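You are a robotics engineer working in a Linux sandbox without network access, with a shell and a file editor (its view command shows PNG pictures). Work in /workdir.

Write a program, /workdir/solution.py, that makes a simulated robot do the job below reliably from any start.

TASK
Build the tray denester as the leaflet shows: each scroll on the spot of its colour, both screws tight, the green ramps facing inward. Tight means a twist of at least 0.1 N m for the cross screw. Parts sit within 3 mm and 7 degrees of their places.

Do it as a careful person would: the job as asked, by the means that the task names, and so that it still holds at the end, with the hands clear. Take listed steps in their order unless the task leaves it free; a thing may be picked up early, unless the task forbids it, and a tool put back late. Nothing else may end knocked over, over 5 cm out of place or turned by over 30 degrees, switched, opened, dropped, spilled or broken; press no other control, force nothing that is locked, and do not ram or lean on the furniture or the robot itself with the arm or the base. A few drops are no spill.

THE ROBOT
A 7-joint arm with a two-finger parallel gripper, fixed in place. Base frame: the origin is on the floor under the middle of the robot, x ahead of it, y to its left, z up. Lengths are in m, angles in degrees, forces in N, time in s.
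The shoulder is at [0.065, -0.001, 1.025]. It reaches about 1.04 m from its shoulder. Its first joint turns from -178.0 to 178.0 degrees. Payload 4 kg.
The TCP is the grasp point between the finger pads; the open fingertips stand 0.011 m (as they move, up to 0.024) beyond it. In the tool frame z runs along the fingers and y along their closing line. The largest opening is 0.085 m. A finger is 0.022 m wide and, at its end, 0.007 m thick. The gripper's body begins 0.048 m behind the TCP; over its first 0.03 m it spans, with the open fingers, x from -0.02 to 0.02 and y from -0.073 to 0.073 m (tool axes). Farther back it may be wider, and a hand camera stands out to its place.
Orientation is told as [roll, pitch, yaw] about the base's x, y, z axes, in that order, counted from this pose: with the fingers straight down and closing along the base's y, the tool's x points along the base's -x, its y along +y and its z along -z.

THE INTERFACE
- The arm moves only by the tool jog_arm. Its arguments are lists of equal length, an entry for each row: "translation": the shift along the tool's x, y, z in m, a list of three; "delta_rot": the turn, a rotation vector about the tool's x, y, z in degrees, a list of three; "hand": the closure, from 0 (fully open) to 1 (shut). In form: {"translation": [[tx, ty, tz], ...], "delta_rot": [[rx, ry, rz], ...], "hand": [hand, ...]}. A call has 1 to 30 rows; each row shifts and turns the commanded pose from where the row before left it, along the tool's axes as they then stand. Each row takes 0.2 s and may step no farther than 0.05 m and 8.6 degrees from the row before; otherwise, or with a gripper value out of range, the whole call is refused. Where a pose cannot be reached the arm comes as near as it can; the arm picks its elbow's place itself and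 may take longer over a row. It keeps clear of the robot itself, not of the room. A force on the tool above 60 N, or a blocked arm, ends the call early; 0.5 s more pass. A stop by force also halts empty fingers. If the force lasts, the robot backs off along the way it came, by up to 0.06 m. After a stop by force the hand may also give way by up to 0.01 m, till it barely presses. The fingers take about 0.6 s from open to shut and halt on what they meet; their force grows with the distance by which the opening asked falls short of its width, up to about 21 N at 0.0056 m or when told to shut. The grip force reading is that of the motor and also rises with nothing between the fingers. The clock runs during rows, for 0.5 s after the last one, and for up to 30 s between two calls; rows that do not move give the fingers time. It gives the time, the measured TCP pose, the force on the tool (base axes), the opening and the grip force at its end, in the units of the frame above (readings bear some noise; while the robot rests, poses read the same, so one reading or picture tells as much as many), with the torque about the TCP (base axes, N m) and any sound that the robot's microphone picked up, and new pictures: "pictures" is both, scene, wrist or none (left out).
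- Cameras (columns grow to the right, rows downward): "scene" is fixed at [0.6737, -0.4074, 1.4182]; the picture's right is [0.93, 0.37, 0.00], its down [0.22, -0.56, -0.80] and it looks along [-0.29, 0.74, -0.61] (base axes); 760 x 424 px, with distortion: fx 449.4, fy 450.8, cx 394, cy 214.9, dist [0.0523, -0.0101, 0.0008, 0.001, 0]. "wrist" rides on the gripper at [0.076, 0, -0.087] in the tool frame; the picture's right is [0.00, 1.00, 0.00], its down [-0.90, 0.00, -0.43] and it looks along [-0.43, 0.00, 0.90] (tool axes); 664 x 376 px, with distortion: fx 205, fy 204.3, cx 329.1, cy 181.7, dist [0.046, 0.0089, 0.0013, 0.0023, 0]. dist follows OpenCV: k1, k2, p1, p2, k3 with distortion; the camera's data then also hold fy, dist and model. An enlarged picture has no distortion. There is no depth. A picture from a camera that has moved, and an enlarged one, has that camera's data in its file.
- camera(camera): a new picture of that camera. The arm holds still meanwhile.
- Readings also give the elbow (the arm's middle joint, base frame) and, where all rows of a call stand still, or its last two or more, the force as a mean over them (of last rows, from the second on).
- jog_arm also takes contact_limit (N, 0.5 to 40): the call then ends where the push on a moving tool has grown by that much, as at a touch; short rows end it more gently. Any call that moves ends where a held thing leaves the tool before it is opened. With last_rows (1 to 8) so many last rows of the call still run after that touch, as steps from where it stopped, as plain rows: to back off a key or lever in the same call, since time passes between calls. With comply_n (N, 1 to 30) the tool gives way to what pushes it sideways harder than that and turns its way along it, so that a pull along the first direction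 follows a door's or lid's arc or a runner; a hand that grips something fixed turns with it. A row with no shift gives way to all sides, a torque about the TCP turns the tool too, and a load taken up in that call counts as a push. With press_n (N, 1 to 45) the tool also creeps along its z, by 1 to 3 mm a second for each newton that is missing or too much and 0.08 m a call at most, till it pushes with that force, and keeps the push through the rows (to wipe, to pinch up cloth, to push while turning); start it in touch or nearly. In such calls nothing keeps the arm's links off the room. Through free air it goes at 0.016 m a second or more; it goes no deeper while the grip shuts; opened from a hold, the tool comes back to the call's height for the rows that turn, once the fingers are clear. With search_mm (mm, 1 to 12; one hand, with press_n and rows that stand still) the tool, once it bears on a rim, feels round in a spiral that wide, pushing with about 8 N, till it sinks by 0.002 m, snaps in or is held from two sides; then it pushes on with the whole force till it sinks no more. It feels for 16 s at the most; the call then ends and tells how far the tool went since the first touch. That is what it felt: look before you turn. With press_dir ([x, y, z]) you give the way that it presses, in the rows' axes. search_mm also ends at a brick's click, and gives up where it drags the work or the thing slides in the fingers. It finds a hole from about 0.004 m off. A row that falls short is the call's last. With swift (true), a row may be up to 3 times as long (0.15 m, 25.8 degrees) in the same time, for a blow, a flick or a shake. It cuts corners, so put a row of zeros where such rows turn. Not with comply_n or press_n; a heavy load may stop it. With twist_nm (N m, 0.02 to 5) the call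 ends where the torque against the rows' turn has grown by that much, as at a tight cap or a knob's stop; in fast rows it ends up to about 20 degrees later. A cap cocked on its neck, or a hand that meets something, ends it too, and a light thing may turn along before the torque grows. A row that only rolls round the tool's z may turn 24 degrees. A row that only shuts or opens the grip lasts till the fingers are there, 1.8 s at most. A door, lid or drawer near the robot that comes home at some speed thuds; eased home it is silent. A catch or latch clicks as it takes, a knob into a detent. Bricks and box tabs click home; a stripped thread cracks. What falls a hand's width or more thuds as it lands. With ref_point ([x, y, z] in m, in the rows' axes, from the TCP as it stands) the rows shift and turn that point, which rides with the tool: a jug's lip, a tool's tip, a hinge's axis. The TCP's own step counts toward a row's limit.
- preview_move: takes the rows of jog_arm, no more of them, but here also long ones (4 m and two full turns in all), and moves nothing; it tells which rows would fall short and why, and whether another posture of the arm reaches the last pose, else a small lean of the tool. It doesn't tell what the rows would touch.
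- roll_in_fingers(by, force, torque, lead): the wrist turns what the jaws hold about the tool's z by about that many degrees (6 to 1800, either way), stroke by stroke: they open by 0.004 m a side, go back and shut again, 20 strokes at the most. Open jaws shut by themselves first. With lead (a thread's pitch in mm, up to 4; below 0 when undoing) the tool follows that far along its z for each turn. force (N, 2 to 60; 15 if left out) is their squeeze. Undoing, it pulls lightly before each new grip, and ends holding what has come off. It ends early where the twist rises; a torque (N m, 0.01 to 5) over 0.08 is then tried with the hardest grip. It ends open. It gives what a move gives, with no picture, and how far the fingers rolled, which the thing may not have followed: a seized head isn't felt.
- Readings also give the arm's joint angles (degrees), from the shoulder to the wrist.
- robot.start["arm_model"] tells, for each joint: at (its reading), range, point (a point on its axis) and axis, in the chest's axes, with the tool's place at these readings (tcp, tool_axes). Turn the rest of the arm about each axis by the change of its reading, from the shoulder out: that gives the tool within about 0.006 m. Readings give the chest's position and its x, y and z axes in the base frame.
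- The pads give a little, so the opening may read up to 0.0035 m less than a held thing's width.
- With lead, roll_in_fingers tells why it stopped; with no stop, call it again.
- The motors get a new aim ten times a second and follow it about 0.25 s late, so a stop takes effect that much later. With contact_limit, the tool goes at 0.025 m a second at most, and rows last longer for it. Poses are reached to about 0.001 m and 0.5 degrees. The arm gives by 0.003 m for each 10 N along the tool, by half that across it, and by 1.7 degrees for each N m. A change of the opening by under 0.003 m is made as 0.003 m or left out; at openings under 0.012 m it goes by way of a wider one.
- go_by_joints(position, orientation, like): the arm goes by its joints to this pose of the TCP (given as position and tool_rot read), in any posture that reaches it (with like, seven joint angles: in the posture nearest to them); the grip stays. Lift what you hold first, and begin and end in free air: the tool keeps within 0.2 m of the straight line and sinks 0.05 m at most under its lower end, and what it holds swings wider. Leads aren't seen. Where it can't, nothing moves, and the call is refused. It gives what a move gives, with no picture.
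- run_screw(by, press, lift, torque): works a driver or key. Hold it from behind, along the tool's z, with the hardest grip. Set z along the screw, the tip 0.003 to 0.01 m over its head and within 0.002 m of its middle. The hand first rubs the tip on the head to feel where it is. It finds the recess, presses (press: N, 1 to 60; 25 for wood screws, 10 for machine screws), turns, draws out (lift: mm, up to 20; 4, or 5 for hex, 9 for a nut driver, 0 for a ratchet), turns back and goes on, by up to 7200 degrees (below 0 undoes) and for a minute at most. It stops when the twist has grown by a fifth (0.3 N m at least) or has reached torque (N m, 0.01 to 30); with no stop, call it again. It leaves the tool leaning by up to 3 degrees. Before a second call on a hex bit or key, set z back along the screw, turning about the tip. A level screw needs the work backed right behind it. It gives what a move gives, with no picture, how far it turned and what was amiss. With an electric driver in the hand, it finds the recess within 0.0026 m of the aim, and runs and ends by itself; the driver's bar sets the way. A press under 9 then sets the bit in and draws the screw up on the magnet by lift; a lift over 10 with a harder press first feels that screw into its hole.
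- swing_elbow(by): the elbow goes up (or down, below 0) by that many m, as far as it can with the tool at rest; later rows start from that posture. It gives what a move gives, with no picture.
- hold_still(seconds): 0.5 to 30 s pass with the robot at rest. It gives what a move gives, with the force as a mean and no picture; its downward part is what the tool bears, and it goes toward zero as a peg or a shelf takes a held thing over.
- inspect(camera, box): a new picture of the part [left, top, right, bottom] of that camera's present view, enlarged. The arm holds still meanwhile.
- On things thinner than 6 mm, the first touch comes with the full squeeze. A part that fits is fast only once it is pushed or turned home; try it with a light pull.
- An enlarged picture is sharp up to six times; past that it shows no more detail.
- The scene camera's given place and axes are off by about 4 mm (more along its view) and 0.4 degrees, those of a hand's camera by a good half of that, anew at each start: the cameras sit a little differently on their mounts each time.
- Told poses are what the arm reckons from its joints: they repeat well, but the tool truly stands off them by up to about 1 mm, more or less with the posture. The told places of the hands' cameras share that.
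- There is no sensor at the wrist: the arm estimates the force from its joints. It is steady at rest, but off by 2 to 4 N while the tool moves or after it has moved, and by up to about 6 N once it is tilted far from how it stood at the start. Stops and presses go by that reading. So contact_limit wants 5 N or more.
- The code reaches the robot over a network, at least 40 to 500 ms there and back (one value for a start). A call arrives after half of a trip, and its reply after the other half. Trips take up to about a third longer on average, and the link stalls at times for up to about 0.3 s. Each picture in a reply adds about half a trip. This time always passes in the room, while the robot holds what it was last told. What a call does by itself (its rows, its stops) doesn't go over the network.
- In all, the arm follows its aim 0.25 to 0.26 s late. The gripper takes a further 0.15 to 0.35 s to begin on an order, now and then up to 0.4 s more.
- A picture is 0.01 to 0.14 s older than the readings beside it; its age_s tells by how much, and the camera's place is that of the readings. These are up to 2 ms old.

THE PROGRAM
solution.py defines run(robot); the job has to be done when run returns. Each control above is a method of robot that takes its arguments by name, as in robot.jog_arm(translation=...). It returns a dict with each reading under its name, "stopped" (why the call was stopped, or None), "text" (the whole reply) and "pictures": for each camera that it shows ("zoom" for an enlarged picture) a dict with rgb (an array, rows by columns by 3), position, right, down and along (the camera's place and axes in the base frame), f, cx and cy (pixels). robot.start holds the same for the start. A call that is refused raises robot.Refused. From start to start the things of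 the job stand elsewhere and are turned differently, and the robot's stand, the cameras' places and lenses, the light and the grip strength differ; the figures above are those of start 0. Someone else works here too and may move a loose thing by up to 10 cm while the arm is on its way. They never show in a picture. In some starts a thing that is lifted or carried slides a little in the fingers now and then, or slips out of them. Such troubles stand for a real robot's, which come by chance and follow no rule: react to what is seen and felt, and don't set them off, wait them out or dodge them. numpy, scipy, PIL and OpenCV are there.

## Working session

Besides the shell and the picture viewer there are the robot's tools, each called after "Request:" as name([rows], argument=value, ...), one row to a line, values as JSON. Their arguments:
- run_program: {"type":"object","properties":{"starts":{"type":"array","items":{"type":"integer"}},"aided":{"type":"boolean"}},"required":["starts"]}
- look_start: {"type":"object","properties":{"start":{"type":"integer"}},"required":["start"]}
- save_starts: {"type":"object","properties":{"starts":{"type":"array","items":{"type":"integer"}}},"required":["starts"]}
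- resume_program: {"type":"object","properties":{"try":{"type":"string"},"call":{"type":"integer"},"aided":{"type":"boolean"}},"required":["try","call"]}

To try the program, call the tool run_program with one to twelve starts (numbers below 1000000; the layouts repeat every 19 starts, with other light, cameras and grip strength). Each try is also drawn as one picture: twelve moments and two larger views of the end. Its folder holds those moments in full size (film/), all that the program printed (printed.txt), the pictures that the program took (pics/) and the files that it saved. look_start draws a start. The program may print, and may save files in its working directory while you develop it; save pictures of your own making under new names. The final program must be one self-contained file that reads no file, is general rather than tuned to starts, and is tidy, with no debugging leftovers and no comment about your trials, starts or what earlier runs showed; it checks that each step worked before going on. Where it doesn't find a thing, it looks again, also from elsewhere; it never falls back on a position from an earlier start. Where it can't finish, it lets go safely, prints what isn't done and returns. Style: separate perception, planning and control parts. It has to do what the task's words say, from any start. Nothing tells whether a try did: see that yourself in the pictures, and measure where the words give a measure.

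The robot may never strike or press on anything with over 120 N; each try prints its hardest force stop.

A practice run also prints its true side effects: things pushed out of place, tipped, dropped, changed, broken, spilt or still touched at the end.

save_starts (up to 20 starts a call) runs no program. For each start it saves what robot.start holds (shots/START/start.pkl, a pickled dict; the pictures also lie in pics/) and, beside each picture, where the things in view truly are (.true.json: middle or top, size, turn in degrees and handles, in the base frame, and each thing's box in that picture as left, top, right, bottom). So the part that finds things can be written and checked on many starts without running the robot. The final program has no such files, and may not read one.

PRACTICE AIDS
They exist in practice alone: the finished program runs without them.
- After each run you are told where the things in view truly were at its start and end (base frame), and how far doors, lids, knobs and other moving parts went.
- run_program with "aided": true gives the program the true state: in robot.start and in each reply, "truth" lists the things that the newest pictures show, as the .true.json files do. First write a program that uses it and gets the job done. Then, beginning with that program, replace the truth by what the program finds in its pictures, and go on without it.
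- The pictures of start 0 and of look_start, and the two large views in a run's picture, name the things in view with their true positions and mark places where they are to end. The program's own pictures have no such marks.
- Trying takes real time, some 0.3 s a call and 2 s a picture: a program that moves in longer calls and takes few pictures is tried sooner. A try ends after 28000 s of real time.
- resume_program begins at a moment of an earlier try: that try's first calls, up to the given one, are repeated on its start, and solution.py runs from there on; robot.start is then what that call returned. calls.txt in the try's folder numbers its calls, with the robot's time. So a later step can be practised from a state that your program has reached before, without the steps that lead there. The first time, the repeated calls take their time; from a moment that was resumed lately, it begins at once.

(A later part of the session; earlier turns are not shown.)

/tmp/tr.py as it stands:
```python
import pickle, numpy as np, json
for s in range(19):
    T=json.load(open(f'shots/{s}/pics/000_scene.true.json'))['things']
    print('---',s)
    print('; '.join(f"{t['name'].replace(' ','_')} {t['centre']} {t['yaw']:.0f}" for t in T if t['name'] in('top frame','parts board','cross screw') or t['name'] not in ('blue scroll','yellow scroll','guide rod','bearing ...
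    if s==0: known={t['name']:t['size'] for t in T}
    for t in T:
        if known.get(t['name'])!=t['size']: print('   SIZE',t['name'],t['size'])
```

```bash
cd /workdir; cat src/e_control.py; sed -n 1,250p src/f_job.py
```

```text
# ======================================================================================
# Control
# ======================================================================================

class Arm:
    """Moves the arm and the fingers. Rows count from the commanded pose, which `aim` keeps track of."""

    def __init__(self, robot):
        self.robot, self.reading = robot, robot.start
        self.aim = self.pose
        self.closure = 0.0
        self.load = None  # the width of what the fingers should be holding

    @property
    def pose(self):
        axes = Rotation.from_euler("xyz", self.reading["tool_rot"], degrees=True).as_matrix()
        return rigid(axes, 1000 * np.array(self.reading["position"])) @ DOWN

    @property
    def opening(self):
        return 1000 * self.reading["gripper_width"]

    @property
    def roll(self):
        return self.reading["joint angles"][6]

    @property
    def contorted(self):
        """Whether the wrist has flipped over or the elbow has sunk aside."""
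        _, _, elbow, _, swivel, bend, _ = self.reading["joint angles"]
        return bend < 0 or abs(swivel) > 120 or abs(elbow) > 80

    def call(self, name, aim, loaded=False, **arguments):
        """Runs a control that should leave the tool at `aim`; tells why it stopped, if it did.

        Unless the arm gives under a load, what it misses by is put down to the commanded pose.
        """
        try:
            self.reading = getattr(self.robot, name)(**arguments)
        except self.robot.Refused as refusal:
            raise Trouble(f"the robot refused a move: {refusal}") from None
        stopped, off = self.reading["stopped"], untwist(inverse(aim) @ self.pose)
        astray = (abs(off) > (1.5, 1.5, 3, 0.7, 0.7, 0.7)).any()
        self.aim = aim @ twist(off * (1 if stopped else 0 if loaded else 1 if astray else 0.2))
        if self.load and ("left the tool" in (stopped or "") or abs(self.opening - self.load) > 4):
            self.load = None
            raise Trouble("it has slipped from the fingers")
        return stopped

    def picture(self, camera, frame=None):
        if frame is None:
            return self.robot.camera(camera=camera)["pictures"][camera]
        return self.robot.inspect(camera=camera, box=frame)["pictures"]["zoom"]

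    def follow(self, poses, **options):
        """Goes through poses, a row for each; tells why it stopped, if it did."""
        rows = np.array([untwist(inverse(a) @ b) for a, b in zip([self.aim] + poses, poses)])
        for batch in np.array_split(np.arange(len(rows)), -(-len(rows) // 30)):
            stopped = self.call("jog_arm", poses[batch[-1]], translation=(rows[batch, :3] / 1000).tolist(),
                                delta_rot=rows[batch, 3:].tolist(), hand=[self.closure] * len(batch), **options)
            if stopped:
                return stopped
        return None

    def go(self, poses):
        """Goes through poses in free air."""
        stopped = self.follow(poses)
        if stopped:
            raise Trouble(f"a move was cut short: {stopped}")

    def move(self, goal, step=20.0):
        self.go(route(self.aim, goal, step))

    def swing(self, goal):
        """A straight move that turns the way round that the last joint can go."""
        self.go(route(self.aim, goal, 30, self.roll))

    def settle(self, goal, step=20.0):
        """A straight move that has to end at its goal, and that notes how far the arm sags there."""
        for _ in range(3):
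            self.move(goal, step)
            self.aim[2, 3] = self.pose[2, 3]
            if length(self.pose[:2, 3] - goal[:2, 3]) < 1.2 and abs(self.pose[2, 3] - goal[2, 3]) < 3:
                return
        if length(self.pose[:3, 3] - goal[:3, 3]) > 3:
            raise Trouble("the arm doesn't get there")

    def rise(self, height, step=6.0):
        self.move(within_reach(raised(self.aim, height)), step)

    def feel(self, goal, limit):
        """A slow move straight down that ends at a touch; tells how far above its goal the hand stays."""
        stopped = self.follow(route(self.aim, goal, 3.0), loaded=True, contact_limit=limit)
        short = self.pose[2, 3] - goal[2, 3]
        self.aim = raised(goal, short if stopped else 0)
        return short

    def lift_elbow(self):
        if abs(self.reading["joint angles"][2]) > 35:
            self.call("swing_elbow", self.aim, by=0.4)

    def straighten(self):
        """Takes the empty hand up and in, and there brings the arm back to its usual posture."""
        home, joints = home_posture(self.aim)
        self.rise(max(CLEAR_HEIGHT + 30 - self.aim[2, 3], 0), 20)
        self.move(rigid(self.aim[:3, :3], home[:3, 3]), 30)
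        angles = Rotation.from_matrix((home @ DOWN)[:3, :3]).as_euler("xyz", degrees=True)
        self.call("go_by_joints", home, position=(home[:3, 3] / 1000).tolist(), orientation=angles.tolist(), like=joints)

    def open_to(self, width):
        self.closure, self.load = float(np.clip(1 - width / 85, 0, 1)), None
        self.follow([self.aim])

    def close_on(self, width):
        """Shuts the fingers; tells whether they hold something of this width."""
        self.open_to(0)
        if abs(self.opening - width) < 3:
            self.load = self.opening
        return self.load is not None

    def roll_in(self, angle):
        """Turns a held screw in with the fingers, which end open."""
        self.load = None
        self.call("roll_in_fingers", self.aim, by=angle, lead=1)

    def pause(self):
        self.call("hold_still", self.aim, loaded=True, seconds=0.5)

    def twist_felt(self):
        """The twist (N m) with which the work resists a clockwise turn."""
        readings = []
        for _ in range(4):
            self.pause()
            readings.append(self.reading["wrist_torque"][2])
        return np.mean(readings)


# ======================================================================================
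# The job
# ======================================================================================

ATTEMPTS = 10
NUDGES = [at(), at()] + [at(yaw=yaw) @ at(x=far) @ at(yaw=-yaw) for far, yaws in ((1.3, (0, 180, 90, 270)), (2.2, ROUND))
                         for yaw in yaws]
STROKE = 130.0  # the driver turns from this far to one side of the wrist's middle to the other
TIGHT = 0.3     # N m, with room for the arm's rough reading


class Scout:
    """Takes the hand round the bench and finds things."""

    def __init__(self, arm, workplace):
        self.arm, self.eyes, self.workplace = arm, Eyes(arm), workplace

    def travel(self, goal, part=None):
        """Goes to a pose, with the empty hand or with a part."""
        arm = self.arm
        if part is None and arm.contorted:
            arm.straighten()
        arm.go(Planner(self.workplace).way(arm.aim, goal, arm.roll, arm.opening, part))
        arm.lift_elbow()

    def stand_back(self, pose):
        """Goes to a pose to look from, or to above it if something stands there."""
        planner = Planner(self.workplace)
        self.travel(within_reach(planner.skimming([pose], hand_points(round(self.arm.opening)), BENCH_HEIGHT)[0]))

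    def find_base(self):
        """Finds the base and, from three sides of it, how the hand's camera sits."""
        arm, eyes = self.arm, self.eyes
        for place in self.base_places():
            self.travel(look_pose(place))
            for guess, _ in spot(eyes.wrist(), BASE_PATTERN, at(*place), 250, range(0, 180, 3))[:1]:
                if guess[:3, 1] @ (guess[:3, 3] - SHOULDER) < 0:
                    guess = guess @ at(yaw=180)
                guess, views = raised(guess, PLATE_HEIGHT), []
                for yaw, height in ((0, 85), (0, 200), (-90, 140), (180, 200), (180, 85)):
                    arm.swing(within_reach(guess @ at(z=height, yaw=yaw) @ DOWN @ at(x=-35)))
                    views.append(eyes.wrist(BASE, guess, 12))
                try:
                    base, mount = calibrate(views, guess, eyes.mount)
                    base = raised(base, self.feel_post(base))
                except Trouble as trouble:
                    print(trouble)
                    continue
                self.workplace.base, eyes.mount = refine(views, base, mount, 0.01)
                return
        raise Trouble("the base wasn't found")

    def get_bearings(self):
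        """Finds the base, and the leaflet from before and after the hand has gone aside to the first board."""
        workplace, first = self.workplace, self.eyes.scene()
        self.arm.lift_elbow()
        self.find_base()
        self.locate(workplace.stage)
        workplace.leaflet = find_leaflet([first, self.eyes.scene()], raised(workplace.base, -PLATE_HEIGHT))

    def base_places(self):
        middle = at(*SHOULDER[:2], BENCH_HEIGHT)
        for guess, _ in spot(self.eyes.scene(), BASE_PATTERN, middle, 900, range(0, 180, 4), 5):
            yield guess[:3, 3]
        for yaw in (45, 0, 90, -45):
            yield (middle @ at(yaw=yaw) @ at(x=550))[:3, 3]

    def feel_post(self, base):
        """How much higher than thought the base is, by a touch on its near post."""
        touch = base @ at(*POST + FINGERTIP * UP, 180) @ DOWN
        self.arm.open_to(0)
        self.arm.move(raised(touch, 30))
        self.arm.settle(raised(touch, 14))
        height = self.arm.feel(raised(touch, -14), 6) - 14
        self.arm.rise(30)
        self.arm.open_to(85)
        if height < -12:
            raise Trouble("the base's post wasn't felt")
        return height

    def pattern_of(self, holder):
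        """A holder's colours; those of a board include what still stands on it."""
        return holder.pattern + [(part.kind.colour, part.rest[2, 3] + 25, [(*part.rest[:2, 3], 12, 12, 1)])
                                 for part in self.workplace.parts
                                 if part.holder is holder and holder.shape is BOARD and part.kind.colour and part.at_rest]

    def likely_places(self, holder):
        """Where it was last seen, where the scene camera suggests, and then all along the bench."""
        bench = raised(self.workplace.base, -PLATE_HEIGHT)
        if holder.pose is not None:
            yield holder.pose[:3, 3]
        for guess, score in spot(self.eyes.scene(), self.pattern_of(holder), bench, 600, range(0, 360, 6), 4):
            if score > 0.4:
                yield guess[:3, 3]
        for y, x in product((30, -110, 170), (330, -330)):
            yield (bench @ at(x, y))[:3, 3]

    def locate(self, holder):
        """Looks where a holder lies now; tells whether that is a new place."""
        for place in self.likely_places(holder):
            for _ in range(3):
                self.stand_back(look_pose(place))
                found = sight(self.eyes.wrist(), holder, self.pattern_of(holder), at(*place), 220)
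                if found is None:
                    break
                off, place = length(found[:3, 3] - place), found[:3, 3]
                if off < 70:
                    moved = holder.pose is None or (abs(untwist(inverse(holder.pose) @ found)) > (5, 5, 5, 2, 2, 2)).any()
                    holder.pose = found if moved else holder.pose
                    return moved
        raise Trouble(f"the {holder.name} wasn't found")

    def look_at(self, kind, guess, play):
        """The pose of a part that should be near `guess`, or None if it isn't there."""
        view = self.eyes.wrist(kind.shape, guess, 12)
        level = guess @ inverse(DRIVER_LYING) if kind is DRIVERS else guess
        search = span(7, 1), span(7, 1), [0], [0], [0], span(4, 2) if play[5] > 1 else [0]
        pose, support = fit(view, kind.shape, guess, play, search, level)
        return pose if support > kind.clarity and has_colour(view, kind, pose) else None

    def look_at_held(self, part, play):
        """Notes how a part sits in the hand; gives the view, in which the part hides what lies behind it."""
        tool, shape = self.arm.pose, part.kind.whole
        guess, pads = tool @ part.held, tool @ at(z=14)
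        view = self.eyes.wrist(shape, guess, 18)
        pose, support = fit(view, shape, guess, play, frame=pads)
        if support < 0.8:
            search = span(3, 1.5), [0], span(15, 1.5), [0], span(21, 1.5), [0]
            other, other_support = fit(view, shape, guess, (1, 0.7, 2, 0.7, 3, 0.7), search, pads)
            if other_support > support + 0.15:
                pose, support = other, other_support
        if support > 0.4:
            part.held = inverse(tool) @ pose
        view.screens = [(shape, tool @ part.held)]
        return view

    def seat_offset(self, view, part):
        """How far a part's seat shows from where it should be."""
        workplace = self.workplace
        if part.kind is SCREWS:
            landmark, expected = BAR, workplace.base @ at(*part.seat[:2, 3], POST[2])
        else:
            landmark, expected = BASE, workplace.base
            view.screens += [(other.kind.shape, workplace.pose_of(other)) for other in workplace.parts if other.placed]
        seen, support = fit(view, landmark, expected, (1, 1, 0.01, 0.01, 0.01, 0.01))
        return (seen[:2, 3] - expected[:2, 3]) * (support > 0.5)

    def look_at_tip(self, tip):
        """A view of the driver's tip over a bar, and the tip's place in the tool's frame."""
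        guess = self.arm.pose @ at(*tip) @ DOWN
        view = self.eyes.wrist(BIT, guess, 22)
        search = span(14, 0.5), span(2, 0.5), [0], [0], [0], [0]
        pose, support = fit(view, BIT, guess, (2, 1, 0.01, 0.01, 0.01, 0.01), search)
        return view, (inverse(self.arm.pose) @ pose)[:3, 3] if support > 0.6 else tip

    def survey(self, part, point, shown, radius):
        """Looks at a disc of radius `shown` from three sides for a part whose middle is within `radius` of it.

        Gives the views and what they suggest, the likeliest first.
        """
        workplace, views = self.workplace, []
        for pose in survey_poses(point):
            self.stand_back(pose)
            views.append(self.eyes.wrist(Shape(marks=[circle(0, 0, 0, shown, 10)]), at(*point), 0))
        relief = workplace.relief(part.holder if part.kind is FRAMES else None)
        return views, recognise(views, part.kind, point, radius, relief, workplace.niches(part))

    def search(self, part):
        """The pose of a part that isn't where it belongs: looks round where it was last, then farther off."""
        kind, workplace = part.kind, self.workplace
        self.arm.open_to(85)
        for holder in workplace.holders:
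            if holder.shape is BOARD or holder.pose is None:
                with suppress(Trouble):
                    self.locate(holder)
        radius, size = min(45 * (1 + kind.astray.cell), 140), length(np.ptp(kind.whole.surface, axis=0)) / 2
        doubtful = []
        for point in search_points(part.last_near, radius):
            guesses = [pose for merit, pose in self.survey(part, point, radius, radius)[1] if merit > 0.4]
            middles = [carry(pose, kind.whole.middle[None])[0] for pose in guesses]
            for k in thinned(middles, 30)[:2] if middles else ():
                views, found = self.survey(part, middles[k], size + 25, 20 + 0.4 * size)
                for merit, pose in found[:1]:
                    if kind in SCROLLS.values() and pose[2, 2] > 0.9:
                        pose = with_spin(views, kind, pose)
                    doubtful.append((merit - 0.1 * sum(length(middles[k] - miss) < 15 + size / 2 for miss in part.misses), pose))
                    if doubtful[-1][0] > 0.6:
                        return pose
        merit, pose = max(doubtful, key=lambda pair: pair[0], default=(0, None))
        if merit < 0.42:
            raise Lost(f"the {kind.name} wasn't found")
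        return pose

    def find(self, part):
        if not part.at_rest:
            return part.kind.astray.righted(self.search(part))
        self.arm.open_to(part.kind.width + APPROACH_GAP)
        self.locate(part.holder)
        return self.workplace.pose_of(part)


class Job:
    """Handles the parts and the driver."""

    def __init__(self, robot):
        self.arm, self.workplace = Arm(robot), Workplace()
        self.scout = Scout(self.arm, self.workplace)
        self.loose = [part for part in self.workplace.parts if part.kind is SCREWS]
        self.second_chance = False  # whether what is held may stay in the hand after a trouble

    # ---- Taking and setting down

    def grasp(self, part, grip, way_out=()):
        """Comes down on a part from above it, takes it, draws it along a way if there is one, and lifts it off."""
        arm, pose = self.arm, grip.tool @ grip.held
        part.last_near = carry(pose, part.kind.whole.middle[None])[0]
        self.workplace.failed.append(grip.tool)
        arm.settle(raised(grip.tool, 36))
        if arm.feel(grip.tool, 10) > 3:
            raise Trouble("the fingers met something on their way down")
        if not arm.close_on(grip.width):
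            part.misses.append(part.last_near)
            arm.open_to(grip.opening)
            raise Trouble("the fingers didn't close on it")
        self.workplace.failed.pop()
        part.held, part.last_near, self.second_chance = inverse(arm.pose) @ pose, None, True
        if way_out:
            arm.follow(way_out, contact_limit=15)
        arm.rise(18 + part.kind.astray.hole)

    def pick(self, part, pose):
        """Takes a part that stands upright, after a last look at it; tells whether there is a grip for that."""
        kind, planner = part.kind, Planner(self.workplace, part)
        grip = planner.driver_grip(pose) if kind is DRIVERS else planner.upright_grip(part, pose)
        if grip is None:
            return False
        self.arm.open_to(grip.opening)
        self.scout.travel(within_reach(raised(grip.tool, HOVER)))
        seen, at_rest = self.scout.look_at(kind, pose, kind.play), part.at_rest
        if seen is None and at_rest:
            part.last_near = carry(pose, kind.whole.middle[None])[0]
            if self.scout.locate(part.holder):
                part.last_near = None
            raise Trouble("it isn't where it was")
        if at_rest:
            part.rest = inverse(part.holder.pose) @ seen
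        if seen is not None:
            grip.tool = seen @ inverse(grip.held)
        self.grasp(part, grip)
        return True
```

```bash
cd /workdir; sed -n 250,510p src/f_job.py; cat dev/wrap.py dev/x_sab.py dev/x_trace.py
```

```text
        return True

    def lower_into(self, part, place, depth, seat):
        """Carries a held part over a place and feels it in by `depth`; `seat` tells whether that is its seat."""
        arm, scout = self.arm, self.scout
        play = (1.5, 0.7, 0.7, 0.01, 0.01, 0.7) if seat else (0.7, 0.7, 0.7, 0.01, 2, 0.5)
        nudges = NUDGES[:2] + [at(yaw=yaw) for yaw in (7, -7) if part.kind in SCROLLS.values()] + NUDGES[2:]
        scout.travel(raised(place @ inverse(part.held), depth + 15), part)
        for nudge in nudges[:8] if seat else nudges:
            view = scout.look_at_held(part, play)
            goal = at(*scout.seat_offset(view, part) if seat else ()) @ place @ nudge @ inverse(part.held)
            arm.settle(raised(goal, depth + 4))
            if arm.feel(raised(goal, -3), 8) < 5:
                return
            arm.move(raised(goal, depth + 15), 6)
        self.workplace.failed.append(goal)
        raise Trouble("it doesn't go in")

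    def set_down(self, part, place):
        """Carries a held part over a place and lowers it till it rests there."""
        goal = place @ inverse(part.held)
        self.scout.travel(within_reach(raised(goal, 35)), part)
        self.arm.feel(raised(goal, -6), 6)

    def release(self, part):
        """Opens the hand and lifts it off; till it is seen, the part is only known to be near."""
        part.last_near, part.held = carry(self.arm.pose @ part.held, part.kind.whole.middle[None])[0], None
        self.arm.open_to((self.arm.load or part.kind.width) + RELEASE_GAP)
        self.arm.rise(55, 10)

    def put_back(self, part):
        """Takes a held part back to its holder."""
        kind, above = part.kind, part.kind.astray.fall
        grip = Grip(None, part.held, self.arm.load, None)
        home, _ = Planner(self.workplace).setting(grip, self.workplace.homes(part), above, 4)
        if home is None:
            raise Trouble("it can't go back to its holder as it is held")
        if kind.astray.hole:
            self.lower_into(part, raised(home, above), kind.astray.hole - above, False)
        else:
            self.set_down(part, home)
        self.release(part)
        if kind.astray.hole:
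            part.rest, part.last_near = inverse(part.holder.pose) @ home, None

    def retrieve(self, part, pose):
        """Takes a stray part back to its holder, or else moves it to where it can be taken better."""
        arm, planner = self.arm, Planner(self.workplace, part)
        part.last_near = carry(pose, part.kind.whole.middle[None])[0]
        grip, laid = planner.retrieval(part, pose)
        if grip is None:
            self.drag(part, planner.dragging(part, pose))
            return
        arm.open_to(grip.opening)
        self.scout.travel(within_reach(raised(grip.tool, 45)))
        self.grasp(part, grip, planner.freeing(part, grip))
        if laid is None:
            self.put_back(part)
        else:
            self.set_down(part, laid)
            self.release(part)

    def drag(self, part, poses):
        """Draws a part into the open under the shut fingertips."""
        if poses is None:
            part.misses.append(part.last_near)
            raise Trouble("the fingers can't get at it")
        arm, (start, end) = self.arm, poses
        self.workplace.failed.append(start)
        arm.open_to(0)
        self.scout.travel(within_reach(raised(start, 30)))
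        pressing = arm.feel(raised(start, -5), 6) - 7.5
        arm.follow([raised(start, pressing)], loaded=True)
        arm.follow(route(arm.aim, raised(end, pressing), 3), loaded=True, contact_limit=15)
        arm.rise(40)

    def recover(self, part):
        """Gets the hand clear after a trouble. What is well held is kept once; all else is lowered and let go."""
        arm = self.arm
        arm.pause()
        if arm.load and self.second_chance:
            self.second_chance = False
        elif part.held is not None:
            arm.load = None
            part.last_near = carry(arm.pose @ part.held, part.kind.whole.middle[None])[0]
            if arm.closure == 1 and arm.opening > 2.5:
                arm.feel(raised(arm.aim, BENCH_HEIGHT + FINGERTIP - arm.aim[2, 3]), 6)
                arm.open_to(arm.opening + APPROACH_GAP)
            part.held = None
        arm.rise(40)

    def persist(self, part, step):
        """Repeats a step with a part till the step tells that it is done."""
        troubled = False
        for _ in range(ATTEMPTS):
            try:
                if troubled:
                    self.recover(part)
                troubled = False
                if step(part):
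                    return
            except Trouble as trouble:
                print(f"The {part.kind.name}: {trouble}.")
                troubled = True
        self.second_chance = False
        self.recover(part)
        raise Lost(f"the {part.kind.name} gave too much trouble")

    # ---- The parts

    def sits(self, part, pose):
        """Whether a part at this pose is in its seat."""
        off = inverse(self.workplace.base @ part.seat) @ pose
        turned = min(abs(wrapped(yaw_of(off) - spin)) for spin in part.kind.spins)
        return (length(off[:2, 3]) < 3 and -7 < off[2, 3] < 3 and angle_between(off[:3, 2], UP) < 6
                and (part.kind.astray.round or turned < 6))

    def fit_part(self, part):
        """One go at bringing a part to its seat; tells whether it is seen there."""
        kind, workplace, scout = part.kind, self.workplace, self.scout
        if part.held is not None:
            self.put_back(part)
            return False
        pose = scout.find(part)
        if not self.sits(part, pose):
            if not self.pick(part, pose):
                self.retrieve(part, pose)
                return False
            seat, _ = Planner(workplace).seating(part, part.held)
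            if seat is None:
                raise Trouble("its seat is out of reach as it is held")
            self.lower_into(part, seat, kind.depth, True)
            if kind is SCREWS:
                self.arm.roll_in(1620)
                seat = raised(seat, -3)
            self.release(part)
            pose = scout.look_at(kind, seat, np.maximum(kind.play, (0, 0, 2, 0, 0, 0)))
        if pose is None or not self.sits(part, pose):
            raise Trouble("it doesn't show in its seat")
        part.placed, part.last_near = True, None
        return True

    # ---- The driver

    def swing_driver(self, driver, slant):
        """Swings the driver between the pads to a slant."""
        arm, held = self.arm, driver.held
        above, beside, *swing = pivot_poses(self.workplace.base, held, slant)
        if abs(slant_of(held)) > 30:
            self.scout.travel(above, driver)
        else:
            arm.swing(above)
        arm.settle(beside, 10)
        arm.move(swing[0], 5)
        arm.follow(swing[1:])
        pivot = carry(held, np.array([[0, 0, DRIVER_GRIP]]))[0]
        driver.held = turned_about(pivot, (0, slant_of(held) - slant, 0), held)
        arm.rise(62, 15)

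    def gauge(self, driver, screw):
        """Touches the bar beside a screw to note where the driver's tip is; gives the screw's foot on the bar."""
        arm, base, tip = self.arm, self.workplace.base, driver.held[:3, 3]
        frame = driving_frame(carry(base, np.array([[18, screw.seat[1, 3], BAR_TOP]]))[0], yaw_of(base), tip)
        arm.swing(driving_pose(frame, tip, 14))
        _, tip = self.scout.look_at_tip(tip)
        arm.settle(driving_pose(frame, tip, 12))
        tip = tip + (arm.feel(driving_pose(frame, tip, -10), 6) - 10) * UP
        view, driver.held[:3, 3] = self.scout.look_at_tip(tip)
        seat = raised(base @ screw.seat, -3.5)
        head, support = fit(view, SCREW, seat, (1, 1, 0.01, 0.01, 0.01, 0.01),
                            (span(3, 0.5), span(3, 0.5), [0], [0], [0], [0]))
        arm.rise(14)
        return np.r_[(head if support > 0.6 else seat)[:2, 3], frame[2, 3]]

    def drive(self, foot, tip):
        """One stroke of the driver; tells whether the screw is tight after it."""
        arm = self.arm
        frame = driving_frame(foot, bearing(foot - SHOULDER) - 180, tip)
        arm.swing(driving_pose(frame, tip, 12, STROKE))
        arm.settle(driving_pose(frame, tip, 12, STROKE))
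        pressing = arm.feel(driving_pose(frame, tip, -4, STROKE), 6) - 9
        arm.follow([driving_pose(frame, tip, pressing, STROKE)], loaded=True)
        stopped = arm.follow([driving_pose(frame, tip, pressing - (STROKE - yaw) / 360, yaw)
                              for yaw in np.linspace(STROKE, -STROKE, 31)[1:]], loaded=True, twist_nm=0.3)
        tight = False
        if stopped:
            yaw = yaw_of(inverse(frame) @ arm.pose @ DOWN)
            for more in (0, 6, 12, 18, 24, 30):
                arm.follow([driving_pose(frame, tip, pressing - 0.7, yaw - more)], loaded=True)
                tight = arm.twist_felt() > TIGHT and more > 0
                if tight:
                    break
            arm.follow([driving_pose(frame, tip, pressing, yaw - more + 4)], loaded=True)
        arm.move(raised(arm.aim, 12 - pressing), 3)
        return tight

    def tighten(self, driver, screw):
        for _ in range(4):
            foot = self.gauge(driver, screw)
            if any(self.drive(foot, driver.held[:3, 3]) for _ in range(3)):
                self.loose.remove(screw)
                return

    def lies_home(self, driver, pose):
        ends = np.array([[0, 0, 0], [0, 0, 200]])
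        return length(carry(pose, ends) - carry(self.workplace.pose_of(driver), ends), axis=1).max() < 35

    def use_driver(self, driver):
        """One go at tightening the screws and laying the driver back; tells whether all that is done."""
        if driver.held is None:
            pose = self.scout.find(driver)
            if not self.loose and self.lies_home(driver, pose):
                driver.last_near = None
                return True
            if not (self.loose and self.pick(driver, pose)):
                self.retrieve(driver, pose)
                return False
            self.swing_driver(driver, 0)
            for screw in list(self.loose):
                self.tighten(driver, screw)
        home = self.workplace.pose_of(driver)
        if abs(slant_of(driver.held)) < 30:
            grip = Planner(self.workplace).driver_grip(home)
            self.swing_driver(driver, 90 if grip is None else slant_of(grip.held))
        self.put_back(driver)
        if self.scout.look_at(DRIVERS, home, DRIVERS.play) is None:
            return False
        driver.last_near = None
        return not self.loose

    def tighten_screws(self):
        try:
            self.persist(self.workplace.driver, self.use_driver)
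        except Lost:
            if self.loose:
                raise
            print("The driver isn't back in its place.")

    def build(self):
        self.scout.get_bearings()
        for part in self.workplace.parts:
            if part.kind is GUIDES and self.loose:
                self.tighten_screws()
            self.persist(part, self.fit_part)
        self.scout.stand_back(look_pose(self.workplace.base[:3, 3]))


def run(robot):
    job = Job(robot)
    try:
        job.build()
    except (Trouble, Lost) as trouble:
        missing = [part.kind.name for part in job.workplace.parts if not part.placed]
        print(f"Not finished: {trouble}. Not in place: {', '.join(missing) or 'nothing'}. "
              f"Screws not tight: {len(job.loose)}.")




# ---------------- development wrapper (not part of the final program)
import pickle as _pk, time as _tm, traceback as _tb, sys as _sys
_LOG = []; _N = [0]; _OUT = []
def _note(*a):
    _OUT.append(' '.join(str(x) for x in a))
_print = print
def print(*a):
    _note('>>', *a); _print(*a)
_fit = fit
_NAMES = {id(v): k for k, v in list(globals().items()) if isinstance(v, Shape)}
_NAMES.update({id(k.shape): c.upper() for c, k in SCROLLS.items()})
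def fit(view, shape, guess, spread, search=(), frame=None):
    pose, support = _fit(view, shape, guess, spread, search, frame)
    fr = guess if frame is None else frame
    d = untwist(inverse(fr) @ pose @ inverse(guess) @ fr)
    _note('   fit', _sys._getframe(1).f_code.co_name, _NAMES.get(id(shape)), 'pic', _N[0] - 1, 'sup %.2f' % support, 'd', np.round(d, 1).tolist(), 'at', np.round(pose[:3, 3], 1).tolist())
    _LOG[-1]['fits'].append((_NAMES.get(id(shape)), pose, support, guess, view.camera, view.tool, view.opening))
    return pose, support
class _Robot:
    def __init__(s, r): s.r = r; s.start = r.start; s.Refused = r.Refused; s.k = 0; s.last = r.start
    def __getattr__(s, name):
        def call(**kw):
            r = getattr(s.r, name)(**kw); s.k += 1
            if name in ('camera', 'inspect'):
                pic = dict(list(r['pictures'].values())[0])
                pic['jpg'] = cv2.imencode('.jpg', pic.pop('rgb'), [cv2.IMWRITE_JPEG_QUALITY, 95])[1]
                _LOG.append(dict(pic=pic, call=s.k, cam=kw['camera'], fits=[], truth=r.get('truth'), position=s.last['position'], tool_rot=s.last['tool_rot'], width=s.last['gripper_width'])); _N[0] += 1
            else:
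                s.last = r
                f = _sys._getframe(2); st = []
                while f and len(st) < 3 and f.f_code.co_name != 'build': st.append(f.f_code.co_name); f = f.f_back
                _note(s.k, 't%.0f' % r['time'], name if name != 'jog_arm' else '', '<'.join(x for x in st if x != 'follow'), np.round(np.array(r['position']) * 1000, 1).tolist(), r['tool_rot'], 'w%.1f' % (r['gripper_width'] * 1000), 'F', r['force'], 'j', [int(x) for x in r['joint angles'][2:]], ('STOP ' + r['stopped'][:110]) if r['stopped'] else '', ('SOUND ' + str(r['sound'])) if r.get('sound') else '', ('rolled %s' % r['fingers rolled']) if 'fingers rolled' in r else '')
                if name == "hold_still": _OUT[-1] = '   Tz %s' % r['wrist_torque'][2]
            return r
        return call
_run = run; _init = Job.__init__; _JOB = []
def _jinit(self, robot):
    _init(self, robot); _JOB.append(self)
    if 'RESUME' in globals(): RESUME(self)
Job.__init__ = _jinit
def run(robot):
    t = _tm.time()
    try: _run(_Robot(robot))
    except Exception: print(_tb.format_exc())
    finally:
        j = _JOB[-1]
        if j.workplace.base is not None: _note("base", np.round(untwist(j.workplace.base), 3).tolist(), 'mount', np.round(untwist(j.scout.eyes.mount), 3).tolist())
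        _pk.dump(_LOG, open('log.pkl', 'wb')); open('log.txt', 'w').write('\n'.join(_OUT) + '\n')
        _print('real %.0f s, robot %.0f s, placed %d, pictures %d' % (_tm.time() - t, j.arm.reading['time'], sum(p.placed for p in j.workplace.parts), _N[0]))
_einit = Eyes.__init__
def _e(self, arm):
    if 'wrist' not in (arm.reading.get('pictures') or {}): arm.reading = dict(arm.reading, pictures={'wrist': arm.robot.r.camera(camera='wrist')['pictures']['wrist']})
    _einit(self, arm)
Eyes.__init__ = _e

# ---- dev: lets go of parts on the way, to practise getting them back
_travel = Scout.travel; _SAB = {}
def _t(self, goal, part=None):
    arm, w = self.arm, self.workplace
    if not _SAB:
        _SAB['rng'] = np.random.default_rng(int(np.asarray(arm.robot.start['pictures']['scene']['rgb'], np.int64).sum()) + SEED)
        _SAB['todo'] = {p: _SAB['rng'].random() for k, p in enumerate(w.parts + [w.driver]) if _SAB['rng'].random() < CHANCE[k]}
    if part not in _SAB['todo'] or part.kind is DRIVERS and len(_JOB[-1].loose) == 2 and _SAB['rng'].random() < 0.4: return _travel(self, goal, part)
    poses = Planner(w).way(arm.aim, goal, arm.roll, arm.opening, part); k = max(1, int(_SAB['todo'].pop(part) * (len(poses) - 3)))
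    arm.go(poses[:k]); width, arm.load = arm.load, None
    _note('   DROP', part.kind.name, 'base-rel', np.round(carry(inverse(w.base) @ arm.pose @ part.held, part.kind.whole.middle[None])[0]).astype(int).tolist())
    arm.closure = float(np.clip(1 - (width + 5) / 85, 0, 1)); arm.follow(poses[k:k + 3]); arm.open_to(0)
    raise Trouble("let go for practice")
Scout.travel = _t
SEED = 0
CHANCE = [0.25] * 4 + [0.25] * 2 + [0.3] * 2 + [0.4] * 2 + [0.3] * 4 + [0.5, 0.5]

# ---- dev: trace of recoveries
_rec = recognise
def recognise(views, kind, point, radius, relief, niches):
    r = _rec(views, kind, point, radius, relief, niches)
    T = [t for e in _LOG[-3:] for t in (e['truth'] or []) if kind.name.split()[-1] in t['name']]
    def d(p):
        m = carry(p, kind.whole.middle[None])[0]
        return '%s ax%s off%s' % (np.round(m).astype(int).tolist(), np.round(p[:3, 2], 2).tolist(), min([round(length(m - 1000 * np.array(t['centre']))) for t in T] or [-1]))
    _note('   REC', kind.name, 'pic', _N[0] - 3, 'r%.0f' % radius, ' ; '.join('%.2f %s' % (m, d(p)) for m, p in r[:2]))
    _LOG[-1]['rec'] = dict(kind=kind.name, point=point, radius=radius, found=r[:5], views=[(v.camera, v.tool, v.opening) for v in views],
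        state=(_JOB[-1].workplace.base, _JOB[-1].workplace.leaflet, [h.pose for h in _JOB[-1].workplace.holders], [(p.rest, p.placed, p.last_near) for p in _JOB[-1].workplace.parts + [_JOB[-1].workplace.driver]]))
    return r
_ret = Planner.retrieval
def _r(self, part, pose):
    g, laid = _ret(self, part, pose)
    _note('   PLAN', part.kind.name, 'none' if g is None else ('home' if laid is None else 'lay') + ' w%.0f/%.0f lean%.0f' % (g.width, g.opening, angle_between(g.tool[:3, 2], -UP)), 'base-rel', np.round(untwist(inverse(self.workplace.base) @ pose)).astype(int).tolist())
    return g, laid
Planner.retrieval = _r
_per = Job.persist
def _p(self, part, step):
    _note('== PART', (self.workplace.parts + [self.workplace.driver]).index(part), part.kind.name, 'call', self.arm.robot.k); _per(self, part, step)
Job.persist = _p
```

```bash
cd /workdir; python dev/tr.py driver 030_start20 | cut -c1-220 | head -120; cat dev/ed.py
```

```text
##### 030_start20
== PART 15 driver call 208
    !!it has slipped from the fing | p62r140 0.81 [703,-219,750] z0.05 off5 | p65r62 0.79 [703,-220,751] z0.04 off5 | !!it can't go back to its hold | !!it can't go back to its hold | p79r140 0.81 [658,131,791] z0.45 off
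A,B,C,D,E,F=['/workdir/src/'+n+'.py' for n in 'a_geometry b_kit c_perception d_planning e_control f_job'.split()]
def sub(f,a,b,n=1):
    s=open(f).read(); assert s.count(a)>=1,(f,a); assert n==0 or s.count(a)==n,(f,a,s.count(a)); open(f,'w').write(s.replace(a,b))
def between(f,a,b,new):
    """replaces from the start of a up to the start of b"""
    s=open(f).read(); i=s.index(a); j=s.index(b,i+1) if b else len(s); open(f,'w').write(s[:i]+new+s[j:])
```

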